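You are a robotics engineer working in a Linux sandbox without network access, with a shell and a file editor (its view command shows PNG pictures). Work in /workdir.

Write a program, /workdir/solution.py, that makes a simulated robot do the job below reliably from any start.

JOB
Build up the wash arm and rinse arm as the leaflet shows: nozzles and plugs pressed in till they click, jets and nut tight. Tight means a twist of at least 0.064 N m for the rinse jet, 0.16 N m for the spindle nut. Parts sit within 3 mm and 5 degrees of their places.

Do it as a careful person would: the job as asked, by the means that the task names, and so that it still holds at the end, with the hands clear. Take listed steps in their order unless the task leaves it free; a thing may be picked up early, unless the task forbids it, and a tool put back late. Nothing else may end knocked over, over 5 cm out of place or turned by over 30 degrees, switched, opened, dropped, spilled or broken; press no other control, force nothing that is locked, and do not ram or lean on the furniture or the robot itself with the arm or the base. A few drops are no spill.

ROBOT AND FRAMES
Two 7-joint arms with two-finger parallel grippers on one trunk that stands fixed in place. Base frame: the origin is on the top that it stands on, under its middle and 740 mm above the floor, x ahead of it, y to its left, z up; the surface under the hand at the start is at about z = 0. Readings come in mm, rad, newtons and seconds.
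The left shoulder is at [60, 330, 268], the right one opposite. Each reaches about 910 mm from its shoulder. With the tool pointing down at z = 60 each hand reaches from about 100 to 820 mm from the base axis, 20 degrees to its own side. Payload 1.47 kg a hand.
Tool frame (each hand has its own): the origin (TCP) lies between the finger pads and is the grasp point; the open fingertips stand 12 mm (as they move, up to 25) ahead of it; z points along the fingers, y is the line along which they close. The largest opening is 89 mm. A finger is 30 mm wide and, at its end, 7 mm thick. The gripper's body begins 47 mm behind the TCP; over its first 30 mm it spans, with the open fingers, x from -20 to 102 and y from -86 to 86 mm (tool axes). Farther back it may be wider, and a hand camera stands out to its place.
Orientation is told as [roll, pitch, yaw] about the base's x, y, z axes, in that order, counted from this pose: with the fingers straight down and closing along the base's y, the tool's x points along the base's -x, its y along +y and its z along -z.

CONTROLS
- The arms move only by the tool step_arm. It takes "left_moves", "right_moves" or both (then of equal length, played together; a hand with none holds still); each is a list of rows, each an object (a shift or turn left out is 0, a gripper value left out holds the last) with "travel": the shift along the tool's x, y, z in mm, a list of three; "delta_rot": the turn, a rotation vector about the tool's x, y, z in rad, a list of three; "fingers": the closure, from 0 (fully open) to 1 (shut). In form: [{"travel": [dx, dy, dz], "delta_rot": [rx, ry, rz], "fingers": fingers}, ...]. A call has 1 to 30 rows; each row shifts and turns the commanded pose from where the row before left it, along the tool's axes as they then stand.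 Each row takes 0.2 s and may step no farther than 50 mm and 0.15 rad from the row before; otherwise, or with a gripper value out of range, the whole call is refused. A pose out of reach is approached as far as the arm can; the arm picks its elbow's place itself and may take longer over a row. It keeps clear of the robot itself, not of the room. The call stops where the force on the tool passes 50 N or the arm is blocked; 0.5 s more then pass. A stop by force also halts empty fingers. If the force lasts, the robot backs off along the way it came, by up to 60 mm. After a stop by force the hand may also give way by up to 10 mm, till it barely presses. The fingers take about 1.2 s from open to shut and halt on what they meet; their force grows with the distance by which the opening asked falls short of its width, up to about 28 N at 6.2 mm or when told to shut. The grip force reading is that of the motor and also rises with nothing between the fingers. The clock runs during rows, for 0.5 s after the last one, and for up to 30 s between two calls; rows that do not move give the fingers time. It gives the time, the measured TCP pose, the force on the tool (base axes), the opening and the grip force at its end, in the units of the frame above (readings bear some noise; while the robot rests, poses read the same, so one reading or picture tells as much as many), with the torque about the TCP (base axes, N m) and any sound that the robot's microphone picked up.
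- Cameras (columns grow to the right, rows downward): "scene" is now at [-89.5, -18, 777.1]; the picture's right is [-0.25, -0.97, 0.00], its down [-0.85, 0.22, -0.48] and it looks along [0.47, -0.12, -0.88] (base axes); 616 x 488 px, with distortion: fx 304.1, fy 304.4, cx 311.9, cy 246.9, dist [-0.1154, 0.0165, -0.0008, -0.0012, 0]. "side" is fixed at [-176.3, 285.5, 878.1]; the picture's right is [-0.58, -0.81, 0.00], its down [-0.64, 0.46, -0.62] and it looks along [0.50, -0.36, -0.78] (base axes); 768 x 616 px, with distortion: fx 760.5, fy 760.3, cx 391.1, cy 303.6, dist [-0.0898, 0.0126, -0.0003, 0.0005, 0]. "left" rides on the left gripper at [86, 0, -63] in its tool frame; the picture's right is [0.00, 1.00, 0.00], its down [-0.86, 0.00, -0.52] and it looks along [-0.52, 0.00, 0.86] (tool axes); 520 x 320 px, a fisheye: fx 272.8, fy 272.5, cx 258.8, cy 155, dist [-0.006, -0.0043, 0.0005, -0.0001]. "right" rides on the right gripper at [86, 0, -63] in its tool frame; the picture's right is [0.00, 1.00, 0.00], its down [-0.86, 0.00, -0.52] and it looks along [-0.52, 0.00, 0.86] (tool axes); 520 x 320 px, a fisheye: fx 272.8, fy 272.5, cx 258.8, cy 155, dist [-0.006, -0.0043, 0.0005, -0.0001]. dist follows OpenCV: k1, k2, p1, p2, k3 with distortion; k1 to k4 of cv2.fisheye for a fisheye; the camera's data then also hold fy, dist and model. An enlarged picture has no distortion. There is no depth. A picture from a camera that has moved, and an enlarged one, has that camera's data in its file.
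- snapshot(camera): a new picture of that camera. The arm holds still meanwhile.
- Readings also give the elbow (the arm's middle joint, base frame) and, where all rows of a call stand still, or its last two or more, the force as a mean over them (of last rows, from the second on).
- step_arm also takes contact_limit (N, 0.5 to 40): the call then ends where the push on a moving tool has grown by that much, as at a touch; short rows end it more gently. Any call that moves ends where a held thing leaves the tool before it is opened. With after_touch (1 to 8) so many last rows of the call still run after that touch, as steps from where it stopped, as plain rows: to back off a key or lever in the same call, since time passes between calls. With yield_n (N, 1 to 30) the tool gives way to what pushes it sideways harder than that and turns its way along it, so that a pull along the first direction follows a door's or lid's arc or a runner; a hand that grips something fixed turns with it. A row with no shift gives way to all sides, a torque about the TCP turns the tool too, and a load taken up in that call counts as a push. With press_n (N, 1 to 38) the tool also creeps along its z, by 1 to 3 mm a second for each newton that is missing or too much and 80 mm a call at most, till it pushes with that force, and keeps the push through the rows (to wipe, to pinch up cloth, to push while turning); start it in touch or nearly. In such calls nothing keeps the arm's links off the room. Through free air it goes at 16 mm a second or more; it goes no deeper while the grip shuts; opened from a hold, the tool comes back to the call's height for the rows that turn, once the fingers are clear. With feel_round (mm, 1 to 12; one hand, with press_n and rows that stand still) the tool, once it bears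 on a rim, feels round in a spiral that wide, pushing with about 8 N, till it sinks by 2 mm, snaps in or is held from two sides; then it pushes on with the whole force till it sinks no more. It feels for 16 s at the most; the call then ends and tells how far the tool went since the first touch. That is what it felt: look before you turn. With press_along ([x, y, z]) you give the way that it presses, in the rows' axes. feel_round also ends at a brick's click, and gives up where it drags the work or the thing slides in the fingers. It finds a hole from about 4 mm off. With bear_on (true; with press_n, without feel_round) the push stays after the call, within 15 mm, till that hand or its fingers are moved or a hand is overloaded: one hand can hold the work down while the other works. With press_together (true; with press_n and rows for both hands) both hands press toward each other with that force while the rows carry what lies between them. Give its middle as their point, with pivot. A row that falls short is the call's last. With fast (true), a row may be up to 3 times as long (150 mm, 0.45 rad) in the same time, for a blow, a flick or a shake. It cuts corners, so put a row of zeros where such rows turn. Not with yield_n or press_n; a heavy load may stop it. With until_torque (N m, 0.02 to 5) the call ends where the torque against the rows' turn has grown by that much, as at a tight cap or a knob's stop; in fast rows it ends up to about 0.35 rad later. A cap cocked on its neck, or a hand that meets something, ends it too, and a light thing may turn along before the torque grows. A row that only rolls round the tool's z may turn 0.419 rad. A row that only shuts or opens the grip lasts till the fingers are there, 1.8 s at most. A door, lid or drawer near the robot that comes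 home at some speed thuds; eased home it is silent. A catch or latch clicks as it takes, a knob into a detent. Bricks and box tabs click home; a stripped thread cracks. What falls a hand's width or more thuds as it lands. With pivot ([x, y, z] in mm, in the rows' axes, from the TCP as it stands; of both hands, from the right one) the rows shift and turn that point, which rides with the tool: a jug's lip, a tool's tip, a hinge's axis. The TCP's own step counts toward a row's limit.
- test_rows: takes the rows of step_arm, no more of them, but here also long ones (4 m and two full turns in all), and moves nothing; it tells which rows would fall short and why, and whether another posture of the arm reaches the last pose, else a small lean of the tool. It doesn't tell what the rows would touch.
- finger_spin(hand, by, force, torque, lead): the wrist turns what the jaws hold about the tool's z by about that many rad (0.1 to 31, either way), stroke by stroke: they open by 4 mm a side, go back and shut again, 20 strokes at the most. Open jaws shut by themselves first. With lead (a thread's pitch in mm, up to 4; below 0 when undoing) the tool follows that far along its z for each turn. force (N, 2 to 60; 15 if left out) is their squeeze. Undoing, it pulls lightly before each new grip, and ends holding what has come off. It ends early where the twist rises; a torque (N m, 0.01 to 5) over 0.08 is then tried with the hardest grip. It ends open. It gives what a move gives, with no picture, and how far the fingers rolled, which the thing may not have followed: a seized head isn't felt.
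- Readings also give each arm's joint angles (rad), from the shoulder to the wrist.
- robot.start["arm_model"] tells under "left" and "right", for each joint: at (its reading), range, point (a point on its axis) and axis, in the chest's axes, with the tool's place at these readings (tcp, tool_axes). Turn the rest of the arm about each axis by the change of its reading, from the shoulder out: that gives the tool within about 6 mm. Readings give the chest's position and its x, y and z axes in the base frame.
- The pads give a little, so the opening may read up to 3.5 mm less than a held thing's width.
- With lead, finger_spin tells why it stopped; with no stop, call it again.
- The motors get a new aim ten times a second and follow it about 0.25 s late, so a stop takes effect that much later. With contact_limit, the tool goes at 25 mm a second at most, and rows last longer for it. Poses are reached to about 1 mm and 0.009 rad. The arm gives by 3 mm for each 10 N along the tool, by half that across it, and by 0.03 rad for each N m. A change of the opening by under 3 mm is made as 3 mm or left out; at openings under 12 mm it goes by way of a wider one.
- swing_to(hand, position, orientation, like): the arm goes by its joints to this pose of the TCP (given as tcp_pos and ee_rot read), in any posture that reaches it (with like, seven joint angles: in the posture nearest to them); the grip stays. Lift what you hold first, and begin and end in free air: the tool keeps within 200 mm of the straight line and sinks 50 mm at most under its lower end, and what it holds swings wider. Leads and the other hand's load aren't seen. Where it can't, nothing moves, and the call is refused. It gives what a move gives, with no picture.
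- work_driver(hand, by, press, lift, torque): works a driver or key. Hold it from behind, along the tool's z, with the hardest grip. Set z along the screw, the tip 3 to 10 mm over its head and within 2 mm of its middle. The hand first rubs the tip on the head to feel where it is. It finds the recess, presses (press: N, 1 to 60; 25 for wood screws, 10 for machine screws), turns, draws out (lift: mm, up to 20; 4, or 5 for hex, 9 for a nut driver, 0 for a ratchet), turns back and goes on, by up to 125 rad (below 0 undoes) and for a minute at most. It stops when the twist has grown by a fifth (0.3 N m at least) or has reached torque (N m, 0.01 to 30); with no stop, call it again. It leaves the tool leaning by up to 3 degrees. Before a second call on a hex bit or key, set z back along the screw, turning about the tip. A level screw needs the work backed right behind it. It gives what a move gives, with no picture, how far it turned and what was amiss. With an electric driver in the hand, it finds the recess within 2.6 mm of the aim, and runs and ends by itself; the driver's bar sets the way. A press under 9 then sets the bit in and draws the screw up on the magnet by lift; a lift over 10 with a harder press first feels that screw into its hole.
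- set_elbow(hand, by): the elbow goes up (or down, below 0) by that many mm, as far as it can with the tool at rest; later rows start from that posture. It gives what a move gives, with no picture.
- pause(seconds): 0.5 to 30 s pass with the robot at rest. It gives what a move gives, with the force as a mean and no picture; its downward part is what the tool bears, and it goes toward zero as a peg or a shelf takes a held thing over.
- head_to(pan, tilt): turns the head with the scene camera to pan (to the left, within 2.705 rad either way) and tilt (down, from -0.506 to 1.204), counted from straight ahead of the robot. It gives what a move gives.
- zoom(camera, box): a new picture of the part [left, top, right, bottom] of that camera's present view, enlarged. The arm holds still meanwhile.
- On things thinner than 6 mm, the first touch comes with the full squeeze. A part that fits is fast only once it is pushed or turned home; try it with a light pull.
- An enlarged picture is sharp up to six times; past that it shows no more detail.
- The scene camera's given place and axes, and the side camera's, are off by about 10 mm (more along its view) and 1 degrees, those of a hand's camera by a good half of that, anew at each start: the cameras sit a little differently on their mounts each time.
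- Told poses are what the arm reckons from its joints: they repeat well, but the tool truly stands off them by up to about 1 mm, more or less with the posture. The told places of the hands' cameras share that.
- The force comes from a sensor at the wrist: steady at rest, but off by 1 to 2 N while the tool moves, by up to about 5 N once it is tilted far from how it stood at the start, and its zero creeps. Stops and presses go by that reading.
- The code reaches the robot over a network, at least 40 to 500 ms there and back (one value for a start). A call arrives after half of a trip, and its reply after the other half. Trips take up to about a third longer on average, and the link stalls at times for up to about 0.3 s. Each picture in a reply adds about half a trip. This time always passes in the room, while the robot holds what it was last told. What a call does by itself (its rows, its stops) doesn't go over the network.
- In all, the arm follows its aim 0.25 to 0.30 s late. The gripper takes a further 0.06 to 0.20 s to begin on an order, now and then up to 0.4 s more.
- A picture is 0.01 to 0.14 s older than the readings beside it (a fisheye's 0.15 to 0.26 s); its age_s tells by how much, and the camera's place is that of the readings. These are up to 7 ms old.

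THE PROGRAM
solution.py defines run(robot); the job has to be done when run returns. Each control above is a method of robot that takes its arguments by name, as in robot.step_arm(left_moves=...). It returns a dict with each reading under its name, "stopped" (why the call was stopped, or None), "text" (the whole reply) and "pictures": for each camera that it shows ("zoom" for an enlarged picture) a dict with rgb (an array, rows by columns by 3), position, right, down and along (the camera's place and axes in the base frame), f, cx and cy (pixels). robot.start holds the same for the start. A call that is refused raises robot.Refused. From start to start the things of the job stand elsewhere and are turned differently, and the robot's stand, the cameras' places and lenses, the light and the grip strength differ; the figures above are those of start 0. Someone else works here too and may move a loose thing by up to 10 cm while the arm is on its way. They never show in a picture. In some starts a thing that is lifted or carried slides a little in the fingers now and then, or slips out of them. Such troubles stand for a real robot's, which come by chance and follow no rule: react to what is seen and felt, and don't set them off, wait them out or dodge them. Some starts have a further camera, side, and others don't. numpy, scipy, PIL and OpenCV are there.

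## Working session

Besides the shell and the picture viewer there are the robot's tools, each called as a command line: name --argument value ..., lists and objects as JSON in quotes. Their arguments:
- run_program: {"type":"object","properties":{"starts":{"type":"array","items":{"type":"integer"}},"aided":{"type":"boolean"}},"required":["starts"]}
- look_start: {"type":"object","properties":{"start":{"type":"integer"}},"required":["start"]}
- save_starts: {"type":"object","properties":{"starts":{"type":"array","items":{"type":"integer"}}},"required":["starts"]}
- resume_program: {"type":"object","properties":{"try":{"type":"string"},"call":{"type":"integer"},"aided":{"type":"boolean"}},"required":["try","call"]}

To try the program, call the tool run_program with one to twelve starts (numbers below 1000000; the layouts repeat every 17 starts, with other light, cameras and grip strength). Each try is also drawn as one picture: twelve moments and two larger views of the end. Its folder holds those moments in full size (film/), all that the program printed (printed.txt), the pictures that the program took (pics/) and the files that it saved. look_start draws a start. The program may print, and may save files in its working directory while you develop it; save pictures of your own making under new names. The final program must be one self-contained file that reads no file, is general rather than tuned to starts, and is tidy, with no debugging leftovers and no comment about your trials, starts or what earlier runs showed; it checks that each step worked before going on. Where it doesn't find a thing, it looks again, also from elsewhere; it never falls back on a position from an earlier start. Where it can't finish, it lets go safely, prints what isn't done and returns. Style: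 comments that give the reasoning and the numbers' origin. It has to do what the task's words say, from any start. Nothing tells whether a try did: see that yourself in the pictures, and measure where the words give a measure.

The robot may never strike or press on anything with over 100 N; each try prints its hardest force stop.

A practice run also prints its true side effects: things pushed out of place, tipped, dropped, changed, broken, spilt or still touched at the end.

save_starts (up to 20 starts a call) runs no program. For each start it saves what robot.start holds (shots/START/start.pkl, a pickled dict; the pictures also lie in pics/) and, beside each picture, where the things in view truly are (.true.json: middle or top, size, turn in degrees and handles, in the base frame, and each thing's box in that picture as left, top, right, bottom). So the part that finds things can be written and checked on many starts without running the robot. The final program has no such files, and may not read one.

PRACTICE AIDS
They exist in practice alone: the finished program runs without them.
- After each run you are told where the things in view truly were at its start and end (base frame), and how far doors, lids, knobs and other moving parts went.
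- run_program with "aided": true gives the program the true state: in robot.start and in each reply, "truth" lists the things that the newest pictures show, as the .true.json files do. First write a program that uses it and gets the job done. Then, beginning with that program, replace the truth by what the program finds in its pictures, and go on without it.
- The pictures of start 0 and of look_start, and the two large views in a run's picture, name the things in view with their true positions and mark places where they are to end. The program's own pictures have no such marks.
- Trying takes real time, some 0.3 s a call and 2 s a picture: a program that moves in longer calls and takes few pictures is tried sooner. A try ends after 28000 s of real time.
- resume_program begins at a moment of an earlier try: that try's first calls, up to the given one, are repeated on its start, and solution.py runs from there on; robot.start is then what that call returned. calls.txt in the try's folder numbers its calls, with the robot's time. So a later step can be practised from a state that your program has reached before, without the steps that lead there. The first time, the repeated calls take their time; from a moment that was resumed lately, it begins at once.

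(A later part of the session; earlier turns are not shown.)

```bash
cd /workdir && cat src/60_looking.py src/65_scene.py
```

```text
# ---------------------------------------------------------------- looking

def corners(solid):
    return solid.pose(np.array(list(np.ndindex(2, 2, 2))) * 2 * solid.half - solid.half)


def view_pose(target, axes, distance, aside=24.0):
    """The tool pose from which the hand's camera has a target at some distance, `aside` degrees off the fingers' direction."""
    sight = axes @ [-np.sin(np.radians(aside)), 0, np.cos(np.radians(aside))]
    return Pose(target - distance * sight - axes @ CAMERA_AT, axes)


class Eyes:
    """Takes pictures, and calibrates the cameras on the bench."""

    def __init__(self, rig):
        self.rig, self.bench = rig, None
        self.cameras = {name: Camera(name, rig.robot.start["pictures"][name]) for name in ("scene",) + HANDS}
        self.seat = {hand: rig.pose(hand).inverse() * told_pose(rig.robot.start["pictures"][hand]) for hand in HANDS}
        self.head = None

    def told(self, name):
        return self.head if name == "scene" else self.rig.pose(name) * self.seat[name]

    def zoom(self, name, box):
        camera = self.cameras[name]
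        data = self.rig.call("zoom", camera=name, box=[int(v) for v in box])["pictures"]["zoom"]
        rgb = cv2.GaussianBlur(data["rgb"].astype(np.float32), (0, 0), 0.9) / camera.white.astype(np.float32)
        picture = Picture(rgb, told_pose(data) * camera.mount, data["f"], [data["cx"], data["cy"]])
        picture.hidden = picture.cover(self.robot_bodies(name), 4)
        return picture

    def robot_bodies(self, name):
        """The robot's own parts that may come into a camera's view, each as a set of points."""
        bodies = [corners(MAST[0].grown(3))] if name == "scene" else []
        for hand in HANDS:
            solids = finger_solids(self.rig.opening(hand)) + ([] if hand == name else BODY_SOLIDS)
            bodies += [self.rig.pose(hand)(corners(solid)) for solid in solids]
            if hand != name:
                bodies += [centre + radius * BALL for centre, radius in zip(*arm_balls(hand, self.rig.joints(hand), NO_BALLS))]
        return bodies

    def shoot(self, name, target, radius):
        """An enlarged picture of what lies within `radius` of a point."""
        camera = self.cameras[name]
        seen = (self.told(name) * camera.mount).local(target)
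        middle, half = camera.pixels(seen)[0], camera.matrix[0, 0] * np.arctan(radius / norm(seen))
        half = min(half, min(camera.size) / 2 - 1)
        middle = np.clip(middle, half, np.array(camera.size) - half)
        if name in HANDS:
            self.rig.rest(name, 1)      # a hand's picture is up to 0.26 s old
        return self.zoom(name, np.r_[middle - half, middle + half])

    def view(self, hand, target, radius, distance, slant, solids, unlike=None):
        """A hand's picture of a place, from the nearest pose whose line of sight is free of the solids, slants from
        the vertical by so many degrees (from, to), and differs by 30 degrees from that of the picture `unlike`."""
        now = self.rig.pose(hand)
        poses = [view_pose(target, aim(yaw, pitch), distance, aside) for yaw in range(0, 360, 30)
                 for pitch in (0, -20, -40, -60, 15) for aside in (14, 28, 42) if slant[0] <= abs(pitch + aside) <= slant[1]]
        poses.sort(key=lambda p: norm(p.p - now.p) + 120 * norm(turn_of(now.R.T @ p.R)) + 250 * (1 + p.z[2]))
        for pose in poses + [pose + 70 * unit(pose(CAMERA_AT) - target) for pose in poses]:      # farther off, if it has to be
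            sight = unit(pose(CAMERA_AT) - target)
            if unlike and angle_between(sight, unlike.pose.p - target) < np.radians(30):
                continue
            if not apart(target + np.arange(25, distance, 6)[:, None] * sight, solids, 12):
                continue
            try:
                self.rig.go(hand, pose)
            except NoWay:
                continue
            return self.shoot(hand, target, radius)
        raise NoWay(f"the {hand} camera has no view of this place")

    def panorama(self):
        """The whole work place from the head, out of six enlarged pictures."""
        camera, pictures = self.cameras["scene"], []
        for x in (-135, 110):
            for y in (-410, 0, 410):
                patch = self.bench(corners(Solid([x - 135, y - 215, 0], [x + 135, y + 215, 30])))
                uv = camera.pixels((self.head * camera.mount).local(patch))
                pictures.append(self.zoom("scene", np.r_[np.maximum(uv.min(0), 0), np.minimum(uv.max(0), camera.size)]))
        return overhead(pictures, *self.bounds(), 1.4)

    def bounds(self):
        return self.bench.p + [-280, -630, 0], self.bench.p + [260, 620, 0]

    def find_bench(self):
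        """Finds the blue mat; the head camera's told place is good for about 25 mm on the table."""
        self.rig.call("head_to", pan=0.0, tilt=1.1)
        self.rig.call("pause", seconds=0.5)
        self.head = told_pose(self.rig.call("snapshot", camera="scene")["pictures"]["scene"])
        picture = self.zoom("scene", [0, 0, *self.cameras["scene"].size])
        picture.hidden[:] = 0
        mat = find_rectangle(picture, bluish, 2 * MAT.half[:2], MAT_TOP, [380, 0], 260, np.radians(np.arange(-30, 31)))
        self.set_bench(Pose(level(mat.p), mat.R), margin=25)

    def set_bench(self, bench, margin=0.0):
        self.bench = bench
        self.rig.room = MAST + [solid.moved(bench).grown(margin) for solid in SURROUNDINGS]

    def rack_edges(self, picture, side):
        rack = RACKS[side].moved(self.bench)
        found = find_rectangle(picture, not_bluish, 2 * rack.half[:2], RACK_TOP, rack.pose.p, 45, [heading(rack.pose.x)])
        start = Pose(level(found.p - self.bench.R @ RACKS[side].pose.p), self.bench.R)
        middle = Pose(RACKS[side].pose.p)
        return fit([(picture, picture.hidden)], [Feature([middle.local(corners(RACKS[side]))], not_bluish, 3)], start * middle,
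                   stiffness(10, 0.03), (8, 4, 2, 1.2, 0.8))

    def calibrate_hand(self, hand):
        """The rack on the hand's side is seen with the wrist turned several ways and from two heights. Only the
        camera's true seat and the rack's true place make all these views agree."""
        camera, rack = self.cameras[hand], RACKS[hand].moved(self.bench)
        size, views = rack.half[0], []
        for yaw, pitch, distance in ((0, 0, 290), (-70, 0, 200), (-130, -10, 260), (-20, -22, 220), (60, 0, 260), (120, 0, 200)):
            try:
                self.rig.go(hand, view_pose(rack.pose.p, aim(yaw * MIRROR[hand], pitch), distance + size - 60, 28))
            except NoWay:
                continue
            picture = self.shoot(hand, rack.pose.p, size * 1.45 + (15 if views else 35))
            seen, share, (edges,) = self.rack_edges(picture, hand)
            if share > 0.5:
                views.append((picture, edges))
                rack = Solid(-rack.half, rack.half, Pose([*seen.p[:2], rack.pose.p[2]], rack.pose.R))
        if len(views) < 3:
            raise Trouble(f"the {hand} camera doesn't find its rack")

        def placed(x):
            return Pose(rack.pose.p + [x[6], x[7], 0], about_z(x[8] / 100) @ rack.pose.R)

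        def misses(x):
            change = Pose(x[:3], turn(x[3:6] / 100))
            return np.concatenate([e.weights * e.misses(p.pose * change.inverse() * p.pose.inverse() * placed(x))
                                   for p, e in views] + [0.03 * x[:6]])

        x = least_squares(misses, np.zeros(9), loss="soft_l1", f_scale=0.3).x
        x = least_squares(misses, x, loss="cauchy", f_scale=0.2).x
        camera.mount = camera.mount * Pose(x[:3], turn(x[3:6] / 100))
        camera.white = camera.white * np.median([self.white_of(p, placed(x), rack.half) for p, _ in views], 0)
        print(hand, x, np.median(np.abs(misses(x))), len(views), camera.white)  #DEV
        return placed(x).p

    @staticmethod
    def white_of(picture, pose, half):
        """The colour of a rack's top, scaled so that it comes out as 200 in each channel."""
        points = pose(np.random.default_rng(0).uniform(-0.8, 0.8, (1, 200, 3)) * [half[0], half[1], 0] + [0, 0, half[2]])
        return np.median(picture.sample(picture.rgb, picture.project(points))[0], 0) / 200

    def calibrate(self):
        places = {hand: self.calibrate_hand(hand) for hand in HANDS}
        for hand in HANDS:
            self.rig.park(hand)
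        plan = {hand: RACKS[hand].pose.p for hand in HANDS}
        axes = about_z(heading(places["left"] - places["right"]) - heading(plan["left"] - plan["right"]))
        self.set_bench(Pose(level(np.mean([places[hand] - axes @ plan[hand] for hand in HANDS], 0)), axes))
        print('bench', self.bench.p, heading(self.bench.x), norm(places["left"] - places["right"]) - norm(plan["left"] - plan["right"]))  #DEV

        camera, picture = self.cameras["scene"], self.panorama()
        features = [Feature([corners(MAT)], bluish, 8)] + [Feature([corners(rack)], not_bluish, 3) for rack in RACKS.values()]
        yaws, fits = np.radians(range(-4, 5)) + heading(axes[:, 0]), []
        for height in range(-45, 46, 15):       # the camera is most off along its view, which changes the mat's size
            mat = find_rectangle(picture, bluish, 2 * MAT.half[:2], MAT_TOP + height, self.bench.p, 60, yaws)
            fits.append(fit([(picture, picture.hidden)], features, mat + -MAT_TOP * UP, stiffness(15, 0.03), (12, 8, 4, 2, 1.5, 1.5)))
        seen, share, _ = max(fits, key=lambda entry: entry[1])
        if share < 0.3:
            raise Trouble("the head's camera doesn't find the mat")
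        camera.mount = self.head.inverse() * self.bench * seen.inverse() * self.head
        camera.white = self.white_of(picture, seen * RACKS["left"].pose, RACKS["left"].half)
        print('head', camera.mount.p, turn_of(camera.mount.R) * 100, share, camera.white)  #DEV


# ---------------------------------------------------------------- what is where

class Scene:
    """Keeps track of the manifold, of what is built on it and of the loose parts."""

    def __init__(self, rig, eyes):
        self.rig, self.eyes = rig, eyes
        self.fixtures, self.manifold, self.built, self.loose = [], None, [], []

    def floor(self, points):
        """The height of what a part at these places would rest on."""
        return np.max([(np.abs(solid.pose.local(points)) < solid.half)[..., :2].all(-1) * solid.top() for solid in self.fixtures], 0)

    def floors(self, point):
        """The levels that a part seen about here may rest on."""
        levels = {float(self.floor(point + 7 * toward(a))) for a in np.arange(4) * np.pi / 2}
        return sorted(levels | ({SOCKET_FLOOR} if RACK_TOP in levels else set()))

    def standing(self):
        return ([self.manifold] if self.manifold else []) + self.built

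    def bars(self):
        return [part for part in self.built if part.kind in ARMS]

    def wall_by(self, part):
        """The wall or other fixed thing that a part lies close to, if any."""
        wall = nearest(self.rig.room, part.pose.p)
        return wall if wall.distance(part.pose.p) < 45 else None

    def obstacles(self, *without, wall_gap=5.0):
        return (self.fixtures + [solid.grown(wall_gap) for solid in self.rig.room]
                + [solid for part in self.loose if part not in without for solid in part.bounds()]
                + [solid.grown(1) for part in self.standing() if part not in without for solid in part.solids()])

    def tall(self, *without):
        """The solids that may hang over a loose part or hide it."""
        return [solid for part in self.standing() + [p for p in self.loose if p.kind in ARMS] if part not in without
                for solid in part.solids()]

    def hands_for(self, place):
        """Both hands, the nearer first."""
        return HANDS if place[1] > 0 else HANDS[::-1]

    def home(self, kind, manifold=None):
        """The axes of a fitted part. Seen from above, the leaflet has the arms crossed and midway between the
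        manifold's four bolts; the wash arm is put across the bench, where each hand reaches one end."""
        yaw = heading(self.eyes.bench.x)
        return about_z(yaw + wrap(heading((manifold or self.manifold.pose).x) - yaw, np.pi / 2) + np.pi / 2 * (kind is WASH_ARM))

    def missing(self, kind):
        return kind.count - sum(part.kind is kind for part in self.loose + self.built)

    def off_limits(self, picture):
        """Hides the leaflet, whose drawings show the same parts, and the next work place."""
        picture.hidden = picture.cover([corners(solid.moved(self.eyes.bench)) for solid in SURROUNDINGS[2:]], 0)

    def find_steel(self, picture, flat, kind):
        z, yaws = (0.0, np.arange(0, 90, 10)) if kind is MANIFOLD else (kind.middle + 12, np.arange(0, 180, 2))
        views, reaches = [(picture, picture.hidden)], (6, 4, 2.5, 1.5)
        firmness = upright(8, 0.3) if kind is MANIFOLD else stiffness([8, 8, 6], [0.04, 0.04, 0.1])
        pose, share, _ = max((fit(views, kind.features, start, firmness, reaches) for start in search_outline(flat, kind, z, np.radians(yaws))),
                             key=lambda entry: entry[1])
        if share < 0.6 and kind in ARMS:        # it may lean on something
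            pose, share = fit_widely(views, kind.features, pose, stiffness([8, 8, 15], [0.1, 0.1, 0.05]), reaches)
        return Part(kind, pose, share)

    def find_small(self, views, flat, expected=()):
        """The small parts that the views show. They are sought at the patches of colour in an overhead picture, and where expected."""
        kinds = [kind for kind in SMALL_KINDS if sum(part.kind is kind for part in self.built) < kind.count]
        sights = [(kind, uv) for kind in kinds for uv in blobs(flat, kind)]
        for part in expected:
            uv = flat.project(part.pose.p)
            if not any(kind is part.kind and norm(uv - other) < 4 * flat.scale(part.pose.p) for kind, other in sights):
                sights.append((part.kind, uv))
        found = [recognise(views, kind, (flat, uv), self.floors(flat.hit(uv, 22))) for kind, uv in sights]
        kept = []
        for part in sorted(found, key=lambda p: -p.share):
            if (part.share > 0.5 and max(coloured(*view, part) for view in views) > 0.3
                    and all(norm(level(part.pose.p - p.pose.p)) > 0.3 * (part.kind.width + p.kind.width) for p in kept)):
                kept.append(part)
        return kept

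    def unhidden(self, picture, parts):
        """Marks what some parts cover in a picture from the head, and gives a coarser copy of it."""
        picture.hidden = picture.cover([body for part in parts for body in part.bodies()], 1)
        return overhead([picture], *self.eyes.bounds(), 0.55)

    def follow_built(self, picture):
        """Sees whether the manifold has been moved, and whether the arms on it have swung round."""
        pose, share = self.refit([picture], self.manifold, upright(2, 0.01), (4, 2.5, 1.5)) if self.manifold else (None, 0)
        if share > 0.5:
            self.manifold.blend(pose)
        else:
            found = self.find_steel(picture, self.unhidden(picture, []), MANIFOLD)
            self.manifold = self.manifold or found
            if found.share > 0.35:
                self.manifold.move(Pose(found.pose.p, self.home(MANIFOLD, found.pose)))
                self.manifold.close = False
        for bar in self.bars()[::-1]:
            views = self.masks([picture], [other for other in self.bars() if other.pose.p[2] > bar.pose.p[2]])
            pose, share, _ = max((fit(views, bar.kind.features[:1], bar.pose.turned(about_z(a), bar.pose.p), stiffness(2, 0.04), (5, 3, 1.5))
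                                  for a in np.radians(range(-90, 90, 3))), key=lambda entry: entry[1])
            swing = heading(pose.x) - heading(bar.pose.x)
            print('  swing', bar, np.degrees(wrap(swing)), share)  #DEV
            if share > 0.5 and abs(wrap(swing)) > 0.01:
                bar.move(bar.pose.turned(about_z(swing), bar.pose.p))

    def read(self, picture):
        """The loose parts in the head's picture."""
        steel = []
        for kind in ARMS:
            if not any(bar.kind is kind for bar in self.bars()):
                found = self.find_steel(picture, self.unhidden(picture, self.standing() + steel), kind)
                steel += [found] * (found.share > 0.5)
        self.unhidden(picture, self.standing() + steel)
        return steel + self.find_small([(picture, picture.hidden)], overhead([picture], *self.eyes.bounds(), 0.7))

    def survey(self):
        """Looks the whole bench over with the head."""
        for hand in HANDS:
            self.rig.park(hand)
        picture = self.eyes.panorama()
        self.off_limits(picture)
        self.follow_built(picture)
        known, self.loose = self.loose, []
        for part in self.read(picture):
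            same = [old for old in known if old.kind is part.kind and norm(old.pose.p - part.pose.p) < (15 if part.kind in ARMS else 7)]
            self.loose.append(same[0] if same and same[0].close and part.kind not in ARMS else part)
            known = [old for old in known if old not in same]
        for old in known:       # it may only be hidden from the head, so a hand will look there
            if self.missing(old.kind) > 0:
                self.loose.append(Part(old.kind, old.pose, 0.0))
        self.update_work()
        print('survey', self.manifold, self.loose)  #DEV
        if not self.manifold.close:
            self.manifold.close = True
            with suppress(NoWay):
                pictures = self.views(self.manifold.pose.p + 25 * UP, 115, 260, self.manifold)
                pose, share = self.refit(pictures, self.manifold, upright(3, 0.03), (4, 2.5, 1.5, 1, 0.8))
                if share > 0.5:
                    self.manifold.blend(pose)
                    self.update_work()

    def search(self, kind):
        """Looks for a kind of part: with the head, then closely at the parts of the same colour, and then place by place
        with the hands' cameras, which see behind the built arms and the mast. It pauses whenever it may have found one."""
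        def look_alikes():
            for part in [part for part in self.loose if part.kind.colour is kind.colour and not part.close]:
                with suppress(NoWay):
                    self.measure(part)
                    yield True

        self.survey()
        yield True
        yield from look_alikes()
        for place in self.eyes.bench([[x, y, 15] for y in (100, -100, 300, -300, 500, -500) for x in (100, -70, -240)]
                                     + [[290, y, 15] for y in (330, -330, 500, -500)]):
            with suppress(NoWay):
                pictures = self.views(place, 140, 270, count=1)
                found = ([self.find_steel(pictures[0], overhead(pictures, place - 160, place + 160, 0.55), kind)] if kind in ARMS
                         else self.read_close(pictures, place, 120))
                found = [part for part in found if part.share > 0.5 and all(norm(level(part.pose.p - p.pose.p)) > 14 for p in self.loose)]
                print('sweep', place, found)  #DEV
                self.loose += found
                if any(part.kind.colour is kind.colour for part in found):
                    yield True
                    yield from look_alikes()

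    def update_work(self):
        self.rig.work = [solid for part in self.standing() for solid in part.solids()]

    def masks(self, pictures, parts, above=-np.inf):
        """Pairs each picture with the mask of some parts; of their bodies, only those that reach above a level count."""
        bodies = [body for part in parts for body in part.bodies() if body[:, 2].max() > above]
        return [(picture, picture.cover(bodies, 3)) for picture in pictures]

    def views(self, target, radius, distance, subject=None, count=2):
        """A steep and a slanting picture of a place, by the nearer hand that has a view of it."""
        solids = self.tall(*[subject, *subject.carried] if subject else []) if count > 1 else []
        for hand in self.hands_for(target):
            self.rig.park(OTHER[hand])
            self.rig.fingers(hand, max(self.rig.opening(hand), 40))
            try:
                pictures = []
                for slant in ((0, 28), (36, 48))[:count]:
                    pictures.append(self.eyes.view(hand, target, radius, distance, slant, solids, *pictures))
                return pictures
            except NoWay:
                continue
        raise NoWay("neither hand has a view of this place")

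    def read_close(self, pictures, place, radius):
        """The small parts round a place in a hand's pictures."""
        large = self.standing() + [part for part in self.loose if part.kind in ARMS]
        for picture in pictures:
            self.off_limits(picture)
        views = self.masks(pictures, large)
        flat = overhead(pictures[:1], place - radius - 25, place + radius + 25, 1.0)
        flat.hidden = flat.cover([body for part in large for body in part.bodies()], 0)
        expected = [part for part in self.loose if part.kind in SMALL_KINDS and norm(level(part.pose.p - place)) < radius - 5]
        found = [part for part in self.find_small(views, flat, expected) if norm(level(part.pose.p - place)) < radius]
        for i, part in enumerate(found):
            others = [other for other in found if other is not part]
            if any(norm(other.pose.p - part.pose.p) < other.kind.radius + part.kind.radius + 12 for other in others):
                sight = flat, flat.project(part.pose.p)
                found[i] = recognise(self.masks(pictures, large + others), part.kind, sight, self.floors(part.pose.p))
        return found

    def inspect(self, place):
        """Measures the small parts round a place with a hand's camera, and forgets those that aren't there."""
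        found = self.read_close(self.views(place, 55, 185), place, 45)
        self.loose = found + [part for part in self.loose if part.kind in ARMS or (
            norm(level(part.pose.p - place)) > 20 and all(norm(level(part.pose.p - new.pose.p)) > 14 for new in found))]
        print('inspect', place, found)  #DEV

    def refit(self, pictures, part, firmness, reaches=(3, 2, 1.2, 0.8), held=()):
        """The pose of a known part in new pictures, and the share of its outline that they show there."""
        in_socket = part in self.loose and part.heights()[0] < self.floor(part.pose.p) - 5
        others = [other for other in self.loose + (self.built if part in self.built else self.standing()) if other is not part]
        pose, share = fit_widely(self.masks(pictures, others + list(held), part.pose.p[2] + 1), part.kind.features, part.pose,
                                 firmness, reaches, RACK_TOP if in_socket else -np.inf)
        print('  refit', part, 'by', pose.p - part.pose.p, np.degrees(turn_of(pose.R @ part.pose.R.T)), round(share, 2), 'pic', pictures[0].index)  #DEV
        return pose, share

    def measure(self, part):
        """Measures a loose part with a hand's camera, and forgets it if it isn't there."""
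        if part.kind in SMALL_KINDS:
            return self.inspect(part.pose.p)
        pose, share = self.refit(self.views(part.pose.p, 115, 260, part), part, stiffness(4, 0.04), (6, 4, 2.5, 1.5, 1, 0.8))
        self.loose.remove(part)
        if share > 0.4:     # an arm that lies a little on its side is taken as level, since the pads right it as they shut
            self.loose.append(Part(part.kind, Pose(pose.p, shortest_turn(pose.y, np.cross(UP, pose.x)) @ pose.R), share, close=True))
```

```bash
cd /workdir && cat src/20_arm.py src/40_motion.py
```

```text
# ---------------------------------------------------------------- the arms' build

# Offsets from joint to joint, and on to the TCP, with all joints at 0: start["arm_model"] folded back
# to that posture. The joints turn about z and y by turns; the left arm mirrors the right one.
SHOULDER = {"left": np.array([60.0, 330.0, 268.0]), "right": np.array([60.0, -330.0, 268.0])}
MIRROR = {"left": -1.0, "right": 1.0}
LINK = np.array([[0, 0, 0], [0, 0, 293], [52.5, 0, 0], [-77.5, 0, 342.5], [0, 0, 0], [-76, 0, 97], [0, 0, 149.8]])
JOINT_LOW = np.array([-3.054, -2.024, -3.054, -0.052, -3.054, -1.658, -3.054])
JOINT_HIGH = np.array([3.054, 2.059, 3.054, 3.159, 3.054, 3.106, 3.054])
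JOINT_SPRINGS = np.array([2400.0, 1240, 530, 730, 430, 660, 1600])      # N m/rad, from how the joints' readings give under a push
TOOL_GIVE = np.diag([0.15, 0.15, 0.3])                                  # mm/N in the tool's axes, on top of the joints' give
HALF_TURN = np.diag([-1.0, -1.0, 1.0])

# Balls that cover the links as the head camera shows them: link, centre from that link's joint, radius.
ARM_BALLS = np.array([
    [0, 0, 0, -240, 62], [0, 0, 0, -180, 55], [0, 0, 0, -120, 52], [0, 0, 0, -60, 52], [0, 0, -35, 0, 54],
    [0, 0, 20, 0, 52], [1, 0, 85, 0, 52], [1, 0, 95, 60, 46], [1, 0, 80, 120, 48], [1, 0, 15, 135, 50],
    [1, 0, 0, 190, 48], [2, 0, 0, -55, 48], [2, 35, 5, -15, 54], [2, 52, -30, 0, 48], [3, 0, -80, 0, 56],
    [3, -40, -82, 40, 48], [3, -75, -65, 80, 46], [3, -77, -5, 80, 48], [3, -77, 0, 135, 46], [3, -77, 0, 185, 46],
    [4, 0, -5, -115, 46], [4, 0, -55, -85, 36], [4, 0, -65, -40, 34], [4, 0, -55, 0, 42], [5, 0, 0, 0, 46],
    [5, -40, 0, 0, 46], [5, -76, 0, -20, 46], [5, -76, 0, 25, 44], [5, -76, 0, 70, 42]])

FULL_OPENING = 88.7
FINGER_HALF = 15.0      # half a finger's width
CAMERA_AT = np.array([86.0, 0.0, -63.0])


def tip_depth(opening):
    """How far the fingertips stand ahead of the TCP, measured by touching the table."""
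    return float(np.interp(opening, [30, 40, 55, 70, 80, 88.7], [25.0, 24.2, 22.1, 19.0, 15.9, 12.2]))


def finger_solids(opening):
    """Pad, back plate and knuckle of each finger in the tool frame, as the other hand's camera shows them."""
    tip, y = tip_depth(opening), opening / 2
    return [Solid([-wide, side * (y + inner), tip - back], [wide, side * (y + outer), tip - front])
            for side in (1, -1)
            for wide, inner, outer, front, back in ((FINGER_HALF, 0, 7, 0, 42), (11, 7, 12, 5, 42), (15, 0, 26, 40, 75),
                                                    (8, 26, 43, 48, 100))]


# The gripper's body, the box on its back, the camera and its bracket.
BODY_SOLIDS = [Solid([-22, -50, -80], [30, 50, -47]), Solid([-30, -50, -115], [34, 50, -80]), cylinder(44, -160, -115),
               Solid([-58, -22, -122], [-30, 22, -79]), Solid([72, -15, -100], [111, 15, -63]),
               Solid([30, -8, -128], [84, 8, -86])]


@lru_cache
def hand_skin(opening):
    """Points all over the hand. All but the fingers' ends are given 3 mm more: they are less well known,
    and swing farther when the tool leans a little."""
    fingers = finger_solids(opening)
    return np.concatenate([s.skin(4) if i % 4 < 2 else s.grown(3).skin(7) for i, s in enumerate(fingers)]
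                          + [s.grown(3).skin(9) for s in BODY_SOLIDS])


def hand_balls(opening):
    """A coarse cover of the hand (x, y, z, radius in the tool frame) for moves through free air."""
    tip, y = tip_depth(opening), opening / 2
    balls = [[0, 0, -125, 48], [-42, 0, -100, 30], [92, 0, -81, 27], [55, 0, -107, 22]]
    for side in (1, -1):
        balls += [[3, side * 20, -75, 40], [0, side * (y + 4), tip - 12, 20], [0, side * (y + 10), tip - 42, 24],
                  [0, side * (y + 26), tip - 72, 28]]
    return np.array(balls, float)


def chain(hand, q):
    """The axes of the seven links, and the places of the seven joints and the TCP, for postures q[..., 7]."""
    q = np.asarray(q, float)
    axes, places = [], [np.broadcast_to(SHOULDER[hand], q.shape[:-1] + (3,))]
    for i in range(7):
        step = about_y(q[..., i]) if i % 2 else about_z(MIRROR[hand] * q[..., i])
        axes.append(axes[-1] @ step if i else step)
        places.append(places[-1] + axes[-1] @ LINK[i])
    return np.stack(axes, -3), np.stack(places, -2)


def tool_pose(hand, q):
    axes, places = chain(hand, q)
    return Pose(places[7], axes[6] @ HALF_TURN)


def jacobian(hand, q):
    axes, places = chain(hand, q)
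    a = np.stack([axes[..., i, :, 1] if i % 2 else MIRROR[hand] * axes[..., i, :, 2] for i in range(7)], -2)
    shift = np.cross(a, places[..., 7:, :] - places[..., :7, :]) / 1000
    return np.swapaxes(np.concatenate([shift, a], -1), -1, -2)


def joint_room(q):
    return np.minimum(q - JOINT_LOW, JOINT_HIGH - q).min(-1)


def postures(hand, pose, count=120):
    """The postures that reach a tool pose. With the last joint stepped through its range the wrist's place
    is known; its distance from the shoulder gives the elbow's angle, and the other joints follow."""
    m = MIRROR[hand]
    q7 = np.linspace(JOINT_LOW[6], JOINT_HIGH[6], count)
    R6 = pose.R @ HALF_TURN @ about_z(-m * q7)
    wrist = pose.p - R6 @ (LINK[5] + LINK[6]) - SHOULDER[hand]
    upper, fore = LINK[1] + LINK[2], LINK[3]
    a, b = norm(upper), norm(fore)
    found = []
    with np.errstate(invalid="ignore", divide="ignore"):
        q4 = (np.arctan2(upper[0], upper[2]) - np.arctan2(fore[0], fore[2])
              + np.arccos((norm(wrist) ** 2 - a * a - b * b) / (2 * a * b)))
        e = about_y(-q4) @ upper + fore
        g = np.einsum("nji,nj->ni", R6, wrist)
        first = np.arcsin(-g[:, 1] / e[:, 0])
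        for q5 in (first, wrap(np.pi - first)):
            q6 = wrap(np.arctan2(e[:, 0] * np.cos(q5), e[:, 2]) - np.arctan2(g[:, 0], g[:, 2]))
            R3 = R6 @ about_y(-q6) @ about_z(-q5) @ about_y(-q4)
            for s in (1, -1):
                q1 = np.arctan2(s * R3[:, 1, 2], s * R3[:, 0, 2])
                q3 = np.arctan2(s * R3[:, 2, 1], -s * R3[:, 2, 0])
                q2 = s * np.arccos(R3[:, 2, 2].clip(-1, 1))
                found.append(np.stack([m * q1, q2, m * q3, q4, m * q5, q6, q7], 1))
        q = np.concatenate(found)
        return q[joint_room(q) > 0.12]


def follow(hand, q, goal):
    """The postures that step_arm goes through on a straight move: it takes the least joint motion.
    None where the move would run into a joint's end or out of reach."""
    start = tool_pose(hand, q)
    shift, twist = goal.p - start.p, turn_of(goal.R @ start.R.T)
    steps = 1 + int(max(norm(shift) / 15, norm(twist) / 0.06))
    path = [np.array(q, float)]
    for share in np.r_[np.arange(1, steps + 1) / steps, 1]:
        now, J = tool_pose(hand, path[-1]), jacobian(hand, path[-1])
        error = np.r_[(start.p + share * shift - now.p) / 1000, turn_of(turn(share * twist) @ start.R @ now.R.T)]
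        path.append(path[-1] + J.T @ np.linalg.solve(J @ J.T + 1e-5 * np.eye(6), error))
    path = np.array(path)
    smooth = np.abs(np.diff(path, axis=0)).max() < 0.25 and norm(tool_pose(hand, path[-1]).p - goal.p) < 1
    return path if smooth and joint_room(path).min() > min(0.06, joint_room(path[0]) - 0.005) else None


def arm_balls(hand, q, tool_balls):
    """Centres [..., n, 3] and radii [n] of the balls that cover an arm and what is fixed to its tool."""
    axes, places = chain(hand, q)
    link = ARM_BALLS[:, 0]
    arm = places[..., link, :] + (axes[..., link, :, :] @ (ARM_BALLS[:, 1:4] * [1, MIRROR[hand], 1])[..., None])[..., 0]
    tool = places[..., 7:, :] + tool_balls[:, :3] @ np.swapaxes(axes[..., 6, :, :] @ HALF_TURN, -1, -2)
    return np.concatenate([arm, tool], -2), np.r_[ARM_BALLS[:, 4], tool_balls[:, 3]]



# ---------------------------------------------------------------- planning moves

NO_BALLS = np.zeros((0, 4))
FIRST_MOVING, FIRST_ELBOW, FIRST_WRIST, FIRST_TOOL = 4, 11, 20, len(ARM_BALLS)     # places in the list of an arm's balls
JOINT_WEIGHT = np.array([1.0, 1.2, 0.8, 1.0, 0.6, 0.6, 0.3])
EASY_POSTURE = np.array([0.3, -0.1, 0.0, 2.0, 0.0, 1.3, 0.0])       # elbow up, hand down in front
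# The hand high up ahead of its own shoulder. The first of these hides least from the head, the last needs least room.
PARKING = np.array([[q, -0.25, 0.05 - q, 1.75, 0.0, 1.55, 0.0] for q in (0.55, 0.3, 0.1, -0.1, -0.3)])


class Space:
    """The room that one arm has while the other stands still.

    The whole arm keeps clear of the `room` and the `work`, and stays above all loose parts. Near the parts (`close`)
    the hand itself is left out of that, as its true shape is checked against them."""

    def __init__(self, hand, tool_balls, room, work, other_balls, leeway=0.0):
        self.hand, self.tool_balls, self.room, self.work, self.leeway = hand, tool_balls, room, work, leeway
        self.other, self.other_radii = other_balls

    def margins(self, centres, radii):
        """How far each ball is from the nearest thing, less the margin that it is given."""
        least = centres[..., 2] - CLUTTER_TOP - 6
        for solid in self.room + self.work:
            least = np.minimum(least, solid.distance(centres) - 14)
        return least - radii

    def clearance(self, q, close=False):
        centres, radii = arm_balls(self.hand, q, self.tool_balls)
        moving = slice(FIRST_MOVING, FIRST_TOOL if close else None)
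        c, r = centres[..., moving, :], radii[moving]
        least = np.minimum(self.margins(c, r).min(-1), self.between(c, r, self.other, self.other_radii) - 15)
        for solid in self.room:     # the arm picks its elbow's place itself, so elbow and forearm get more room
            least = np.minimum(least, (solid.distance(centres[..., FIRST_ELBOW:FIRST_WRIST + 4, :])
                                       - radii[FIRST_ELBOW:FIRST_WRIST + 4]).min(-1) - 25)
        if close:       # the hand may come near the other hand, but not near the other arm
            least = np.minimum(least, self.between(centres[..., FIRST_TOOL:, :], radii[FIRST_TOOL:],
                                                   self.other[:FIRST_TOOL], self.other_radii[:FIRST_TOOL]) - 12)
        own = self.between(centres[..., FIRST_WRIST:, :], radii[FIRST_WRIST:], centres[..., :FIRST_ELBOW, :], radii[:FIRST_ELBOW])
        folded = self.between(centres[..., FIRST_TOOL:, :], radii[FIRST_TOOL:],
                              centres[..., FIRST_ELBOW:FIRST_WRIST + 1, :], radii[FIRST_ELBOW:FIRST_WRIST + 1])
        # The robot's own guard holds the tool up to 22 mm off the column under its shoulder, and 17 mm off the other one.
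        near, far = (self.between(centres[..., FIRST_TOOL:, :], radii[FIRST_TOOL:], c[..., :FIRST_MOVING + 1, :], r[:FIRST_MOVING + 1])
                     for c, r in ((centres, radii), (self.other, self.other_radii)))
        return np.minimum.reduce([least, own - 10, folded - 10, np.minimum(near - 24, far - 20) + self.leeway])

    @staticmethod
    def between(a, a_radii, b, b_radii):
        squares = (a * a).sum(-1)[..., :, None] + (b * b).sum(-1)[..., None, :] - 2 * a @ np.swapaxes(b, -1, -2)
        return (np.sqrt(np.maximum(squares, 0)) - a_radii[:, None] - b_radii).min((-1, -2))

    def above(self, pose):
        """The pose, raised till the tool is in free air. Beside a wall it has to draw away from that as well."""
        rises, away = np.arange(40, 230, 10)[:, None] * UP, level(nearest(self.room, pose.p).outward(pose.p))
        for shifts in (rises + aside * away for aside in (0, 20, 40)):
            free = self.margins(pose(self.tool_balls[:, :3]) + shifts[:, None], self.tool_balls[:, 3]).min(-1) > 4
            if free.any():
                return pose + shifts[free.argmax()]
        return pose + rises[-1]

    def costs(self, q, near):
        """How poor postures are: far from `near`, awkward, cramped, near a joint's end or near a singularity."""
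        room = self.clearance(q, close=True)
        agility = np.linalg.svd(jacobian(self.hand, q), compute_uv=False)[..., -1]
        return (0.3 * norm((q - near) * JOINT_WEIGHT) + 0.6 * norm(((q - EASY_POSTURE) * JOINT_WEIGHT)[..., :6])
                + np.where(room > -3, np.maximum(25 - room, 0) / 15, np.inf)
                + 4 * np.maximum(0.45 - joint_room(q), 0) + 25 * np.maximum(0.09 - agility, 0))

    def line(self, q, poses, close=True):
        """The posture after straight moves through the poses, or None where the arm can't make them."""
        floor = min(-5.0 if close else 0.0, float(self.clearance(q, close)) - 0.5)
        for pose in poses:
            path = follow(self.hand, q, pose)
            if path is None or self.clearance(path, close).min() < floor:
                return None
            q = path[-1]
        return q

    def entry(self, poses, near):
        """A posture in free air at poses[0] from which straight moves lead through the rest, and its cost."""
        q = postures(self.hand, poses[-1])
        q = q[(np.abs(q[:, 0]) < 2.6) & (np.abs(q[:, 2]) < 2.4) & (q[:, 3] > 0.55)]
        costs, tried = self.costs(q, near) if len(q) else [], []
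        for i in np.argsort(costs):
            if costs[i] == np.inf or len(tried) == 5:
                break
            if all(np.abs(q[i] - other).max() > 0.2 for other in tried):
                start = self.line(q[i], poses[-2::-1])
                if start is not None and self.clearance(start) > 2.5 and self.line(start, poses[1:]) is not None:
                    return start, costs[i]
                tried.append(q[i])
        return None, np.inf

    def free(self, a, b, floor):
        steps = 2 + int(np.abs((b - a) * JOINT_WEIGHT).sum() / 0.035)
        return self.clearance(np.linspace(a, b, steps)).min() >= floor

    def path(self, start, goal, rng):
        """Postures to swing through, each leg straight in the joints (two trees grown at random till they meet)."""
        floor = min(0.0, float(self.clearance(start)) - 2)
        if self.free(start, goal, floor):
            return [goal]
        trees = [([start], [-1]), ([goal], [-1])]
        for count in range(1500):
            grown, met = trees[count % 2], trees[1 - count % 2]
            spread = 0.25 + min(count, 300) / 300
            wish = np.clip(start + rng.random() * (goal - start) + rng.normal(size=7) * spread, JOINT_LOW + 0.15, JOINT_HIGH - 0.15)
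            i = int(norm((np.array(grown[0]) - wish) * JOINT_WEIGHT).argmin())
            step = wish - grown[0][i]
            new = grown[0][i] + step * min(1, rng.uniform(0.15, 0.8) / norm(step * JOINT_WEIGHT))
            if self.clearance(new) < max(floor, -3) or not self.free(grown[0][i], new, floor):
                continue
            grown[0].append(new)
            grown[1].append(i)
            j = int(norm((np.array(met[0]) - new) * JOINT_WEIGHT).argmin())
            if self.free(new, met[0][j], floor):
                legs = self.branch(grown, len(grown[0]) - 1)[::-1] + self.branch(met, j)
                return self.shortened(legs[::-1] if count % 2 else legs, floor)
        return None

    def detour(self, start, legs):
        """The length of the tool's track through some postures, with what it runs high up counted twice."""
        q = np.concatenate([np.linspace(a, b, 12) for a, b in zip([start, *legs], legs)])
        track = chain(self.hand, q)[1][:, 7]
        return norm(np.diff(track, axis=0)) @ (1 + ramp(track[1:, 2], 200, 350))

    @staticmethod
    def branch(tree, i):
        nodes = []
        while i >= 0:
            nodes.append(tree[0][i])
            i = tree[1][i]
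        return nodes

    def shortened(self, legs, floor):
        kept, i = [], 0
        while i < len(legs) - 1:
            i = next(j for j in range(len(legs) - 1, i, -1) if j == i + 1 or self.free(legs[i], legs[j], floor))
            kept.append(legs[i])
        return kept


# ---------------------------------------------------------------- the robot

STILL = {"travel": [0, 0, 0]}
ROLL_STEP = 0.25    # rad a row


def rows_between(start, goal, step):
    """The rows of a straight move, each of at most `step` mm, and turning in proportion."""
    twist = turn_of(start.R.T @ goal.R)
    count = 1 + int(max(norm(goal.p - start.p), 320 * norm(twist)) / step)
    return [{"travel": (turn(twist * k / count).T @ start.local(goal.p) / count).tolist(), "delta_rot": (twist / count).tolist()}
            for k in range(count)]


class Rig:
    """The robot's controls in the base frame, with every move checked against the room first."""

    def __init__(self, robot):
        self.robot, self.state = robot, robot.start
        self.room, self.work = list(MAST), []               # what the arms keep clear of: the fixed and the built
        self.load = {hand: NO_BALLS for hand in HANDS}      # balls round what a hand carries, in its tool frame
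        self.axes = {hand: self.pose(hand).R for hand in HANDS}     # as commanded; the measured ones lag by up to 0.01 rad
        self.leeway = 0.0       # how much nearer to the columns a hand may try to go; at worst the guard holds it back
        self.rng = np.random.default_rng(0)
        self.heard = ""

    def call(self, control, **arguments):
        """A stop at a force or twist that was asked for is an outcome; any other stop is trouble."""
        try:
            reply = getattr(self.robot, control)(**arguments)
        except self.robot.Refused as refusal:
            raise NoWay(f"{control} was refused: {refusal}") from refusal
        if "left_tcp_pos" in reply:
            self.state = reply
        for hand in HANDS:
            for row in arguments.get(hand + "_moves", ()):
                self.axes[hand] = self.axes[hand] @ turn(row.get("delta_rot", [0, 0, 0]))
            if reply.get("stopped") or arguments.get("hand") == hand:
                self.axes[hand] = self.pose(hand).R
        self.heard += "".join(line for line in reply["text"].splitlines() if line.startswith("heard"))
        stopped = reply.get("stopped") or ""
        if "left the tool" in stopped:
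            raise Dropped(stopped)
        if stopped and "as was asked" not in stopped and not {"torque", "lead", "until_torque", "feel_round"} & set(arguments):
            raise Trouble(stopped)
        return reply

    def pose(self, hand):
        return Pose(self.state[hand + "_tcp_pos"], Rotation.from_euler("xyz", self.state[hand + "_ee_rot"]).as_matrix() @ TOOL_DOWN)

    def joints(self, hand):
        return np.array(self.state[hand + "_joint angles"], float)

    def opening(self, hand):
        return self.state[hand + "_gripper_width"]

    def force(self, hand):
        return np.array(self.state.get(hand + "_mean force", self.state[hand + "_contact_force"]), float)

    def tool_balls(self, hand):
        return np.concatenate([hand_balls(self.opening(hand)), self.load[hand]])

    def space(self, hand, tool_balls=None, alone=False):
        """With `alone`, the other arm is taken to be parked."""
        other = OTHER[hand]
        balls = arm_balls(other, self.parking(other) if alone else self.joints(other), self.tool_balls(other))
        return Space(hand, self.tool_balls(hand) if tool_balls is None else tool_balls, self.room, self.work, balls, self.leeway)

    def play(self, hand, rows, **options):
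        """Gives whether the rows ended at a touch."""
        return any(self.call("step_arm", **{hand + "_moves": rows[first:first + 30]}, **options)["stopped"]
                   for first in range(0, len(rows), 30))

    def rows(self, hand, poses, step):
        """The rows of straight moves through some poses."""
        lag = Pose([0, 0, 0], self.pose(hand).R.T @ self.axes[hand])
        way = [pose * lag for pose in (self.pose(hand), *poses)]
        return [row for a, b in zip(way, way[1:]) for row in rows_between(a, b, step)]

    def move(self, hand, poses, step, **options):
        if self.space(hand).line(self.joints(hand), poses) is None:
            raise NoWay(f"the {hand} arm has no room for a straight move")
        return self.play(hand, self.rows(hand, poses, step), **options)

    def shift(self, hand, by, step=45.0, **options):
        return self.play(hand, self.rows(hand, [self.pose(hand) + by], step), **options)

    def nudge(self, changes):
        """For each hand, changes the force on the tool by a first vector and shifts it by a second. A pushed arm also
        gives sideways and tilts, which jams a peg, so that is made up for. A rest follows, so that the forces read true."""
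        moves = {}
        for hand, (force, shift) in changes.items():
            J, axes = jacobian(hand, self.joints(hand)), self.axes[hand]
            give = J / JOINT_SPRINGS @ J[:3].T @ force
            travel = axes.T @ (shift - 1000 * give[:3]) - TOOL_GIVE @ axes.T @ force
            moves[hand + "_moves"] = [{"travel": (travel / 2).tolist(), "delta_rot": (-axes.T @ give[3:] / 2).tolist()}] * 2 + [STILL] * 2
        self.call("step_arm", **moves)

    def roll_room(self, hand, angle):
        """The rows that roll the tool clockwise by an angle, or by as much of it as the arm has room for."""
        space, q, tool, rows = self.space(hand), self.joints(hand), self.pose(hand), []
        while len(rows) * ROLL_STEP < angle:
            q = space.line(q, [tool * Pose([0, 0, 0], about_z((len(rows) + 1) * ROLL_STEP))])
            if q is None:
                break
            rows.append({"delta_rot": [0, 0, ROLL_STEP]})
        return rows

    def settle(self, hand, goal):
        """Along each of the base's axes the tool sticks, and then slips by a millimetre or 0.009 rad. The readings
        show where that leaves it, so it is nudged along those axes where another such step brings it nearer."""
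        for _ in range(4):
            now = self.pose(hand)
            shift, twist = goal.p - now.p, turn_of(goal.R @ now.R.T)
            shift, twist = shift * (np.abs(shift) > [0.6, 0.6, 0.8]), twist * (np.abs(twist) > 0.008)
            if not shift.any() and not twist.any():
                break
            self.play(hand, self.rows(hand, [Pose(now.p + shift, turn(twist) @ now.R)], 12) + [STILL])

    def feel(self, hand, way, length, wary=(), step=4.0, limit=3.0):
        """Goes along a direction till the tool touches something, and gives whether it did. Within 3 mm of the
        distances `wary` it creeps by 1 mm a row, as a stop takes effect a quarter of a second late."""
        steps = []
        while sum(steps) < length - 0.01:
            gone = sum(steps)
            steps.append(min(max(min([at - 3 - gone for at in wary if gone < at + 3] + [step]), 1), length - gone))
        way = self.axes[hand].T @ way
        return self.play(hand, [{"travel": (way * step).tolist()} for step in steps], contact_limit=limit)

    def rest(self, hand, rows=2, **options):
        return self.play(hand, [STILL] * rows, **options)

    def fingers(self, hand, opening):
        if abs(opening - self.opening(hand)) > 1:
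            self.play(hand, [{"fingers": float(np.clip(1 - opening / FULL_OPENING, 0, 1))}])

    def swing(self, hand, goal):
        """Goes through free air to a posture. A part is carried along the shortest and lowest of several paths."""
        for _ in range(3):
            space, start = self.space(hand), self.joints(hand)
            paths = list(takewhile(bool, (space.path(start, goal, self.rng) for _ in range(8 if len(self.load[hand]) else 1))))
            if not paths:
                break
            try:
                for leg in min(paths, key=lambda legs: space.detour(start, legs)):
                    self.swing_leg(hand, leg)
                return
            except NoWay:
                continue
        raise NoWay(f"the {hand} arm finds no path")

    def swing_leg(self, hand, goal, longest=0.7):
        """swing_to takes a short leg straight in the joints, as it was checked; on a long one it may pick a way of
        its own or refuse. So legs are cut up, and more finely where one is refused."""
        start = self.joints(hand)
        count = int(np.ceil(np.abs((goal - start) * [1, 1, 1, 1, 1, 1, 0.5]).max() / longest - 0.01))
        for q in np.linspace(start, goal, count + 1)[1:]:
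            pose = tool_pose(hand, q)
            try:
                self.call("swing_to", hand=hand, position=pose.p.tolist(), like=q.tolist(),
                          orientation=Rotation.from_matrix(pose.R @ TOOL_DOWN).as_euler("xyz").tolist())
            except NoWay:
                if longest < 0.2:
                    raise
                return self.swing_leg(hand, goal, longest / 2)

    def go(self, hand, *poses, step=45.0):
        """Goes through free air to the first pose, in a posture from which straight moves lead through the others.
        It goes straight, or up, across and down, where that is safe and leaves the arm about as well placed as a swing would."""
        space, now = self.space(hand), self.joints(hand)
        start, cost = space.entry(poses, now)
        ends = [self.pose(hand), poses[0]]
        top = max(pose.p[2] for pose in ends)
        for way in [ends[1:]] + [[*(pose + UP * (z - pose.p[2]) for pose in ends), ends[1]] for z in (top, top + 90)]:
            first = space.line(now, way, close=False)
            last = None if first is None else space.line(first, poses[1:])
            if last is not None and space.costs(last, now) < cost + 0.6:
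                self.play(hand, self.rows(hand, way, step))
                return
        if start is None:
            raise NoWay(f"the {hand} arm has no posture for this")
        self.swing(hand, start)

    def rise(self, hand):
        """Goes up into free air, or as far toward it as the arm can."""
        space, now = self.space(hand), self.pose(hand)
        if space.margins(now(space.tool_balls[:, :3]), space.tool_balls[:, 3]).min() < 0:
            way = space.above(now).p - now.p
            for share in np.arange(1, 0, -8 / norm(way)):
                if space.line(self.joints(hand), [now + share * way]) is not None:
                    self.shift(hand, share * way, 25)
                    return

    def parking(self, hand):
        """The posture that an arm has once it is parked."""
        now = self.joints(hand)
        postures = PARKING + np.eye(7)[6] * np.clip(now[6], -2.5, 2.5)
        space = Space(hand, self.tool_balls(hand), self.room, self.work, (SHOULDER[OTHER[hand]][None], np.zeros(1)))
        best = postures[np.minimum(space.clearance(postures), 1).argmax()]
        return now if np.abs(now - best).max() < 0.1 else best

    def park(self, hand):
        """Takes an arm out of the other's way and out of the head's view."""
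        if (self.parking(hand) != self.joints(hand)).any():
            self.swing(hand, self.parking(hand))
```

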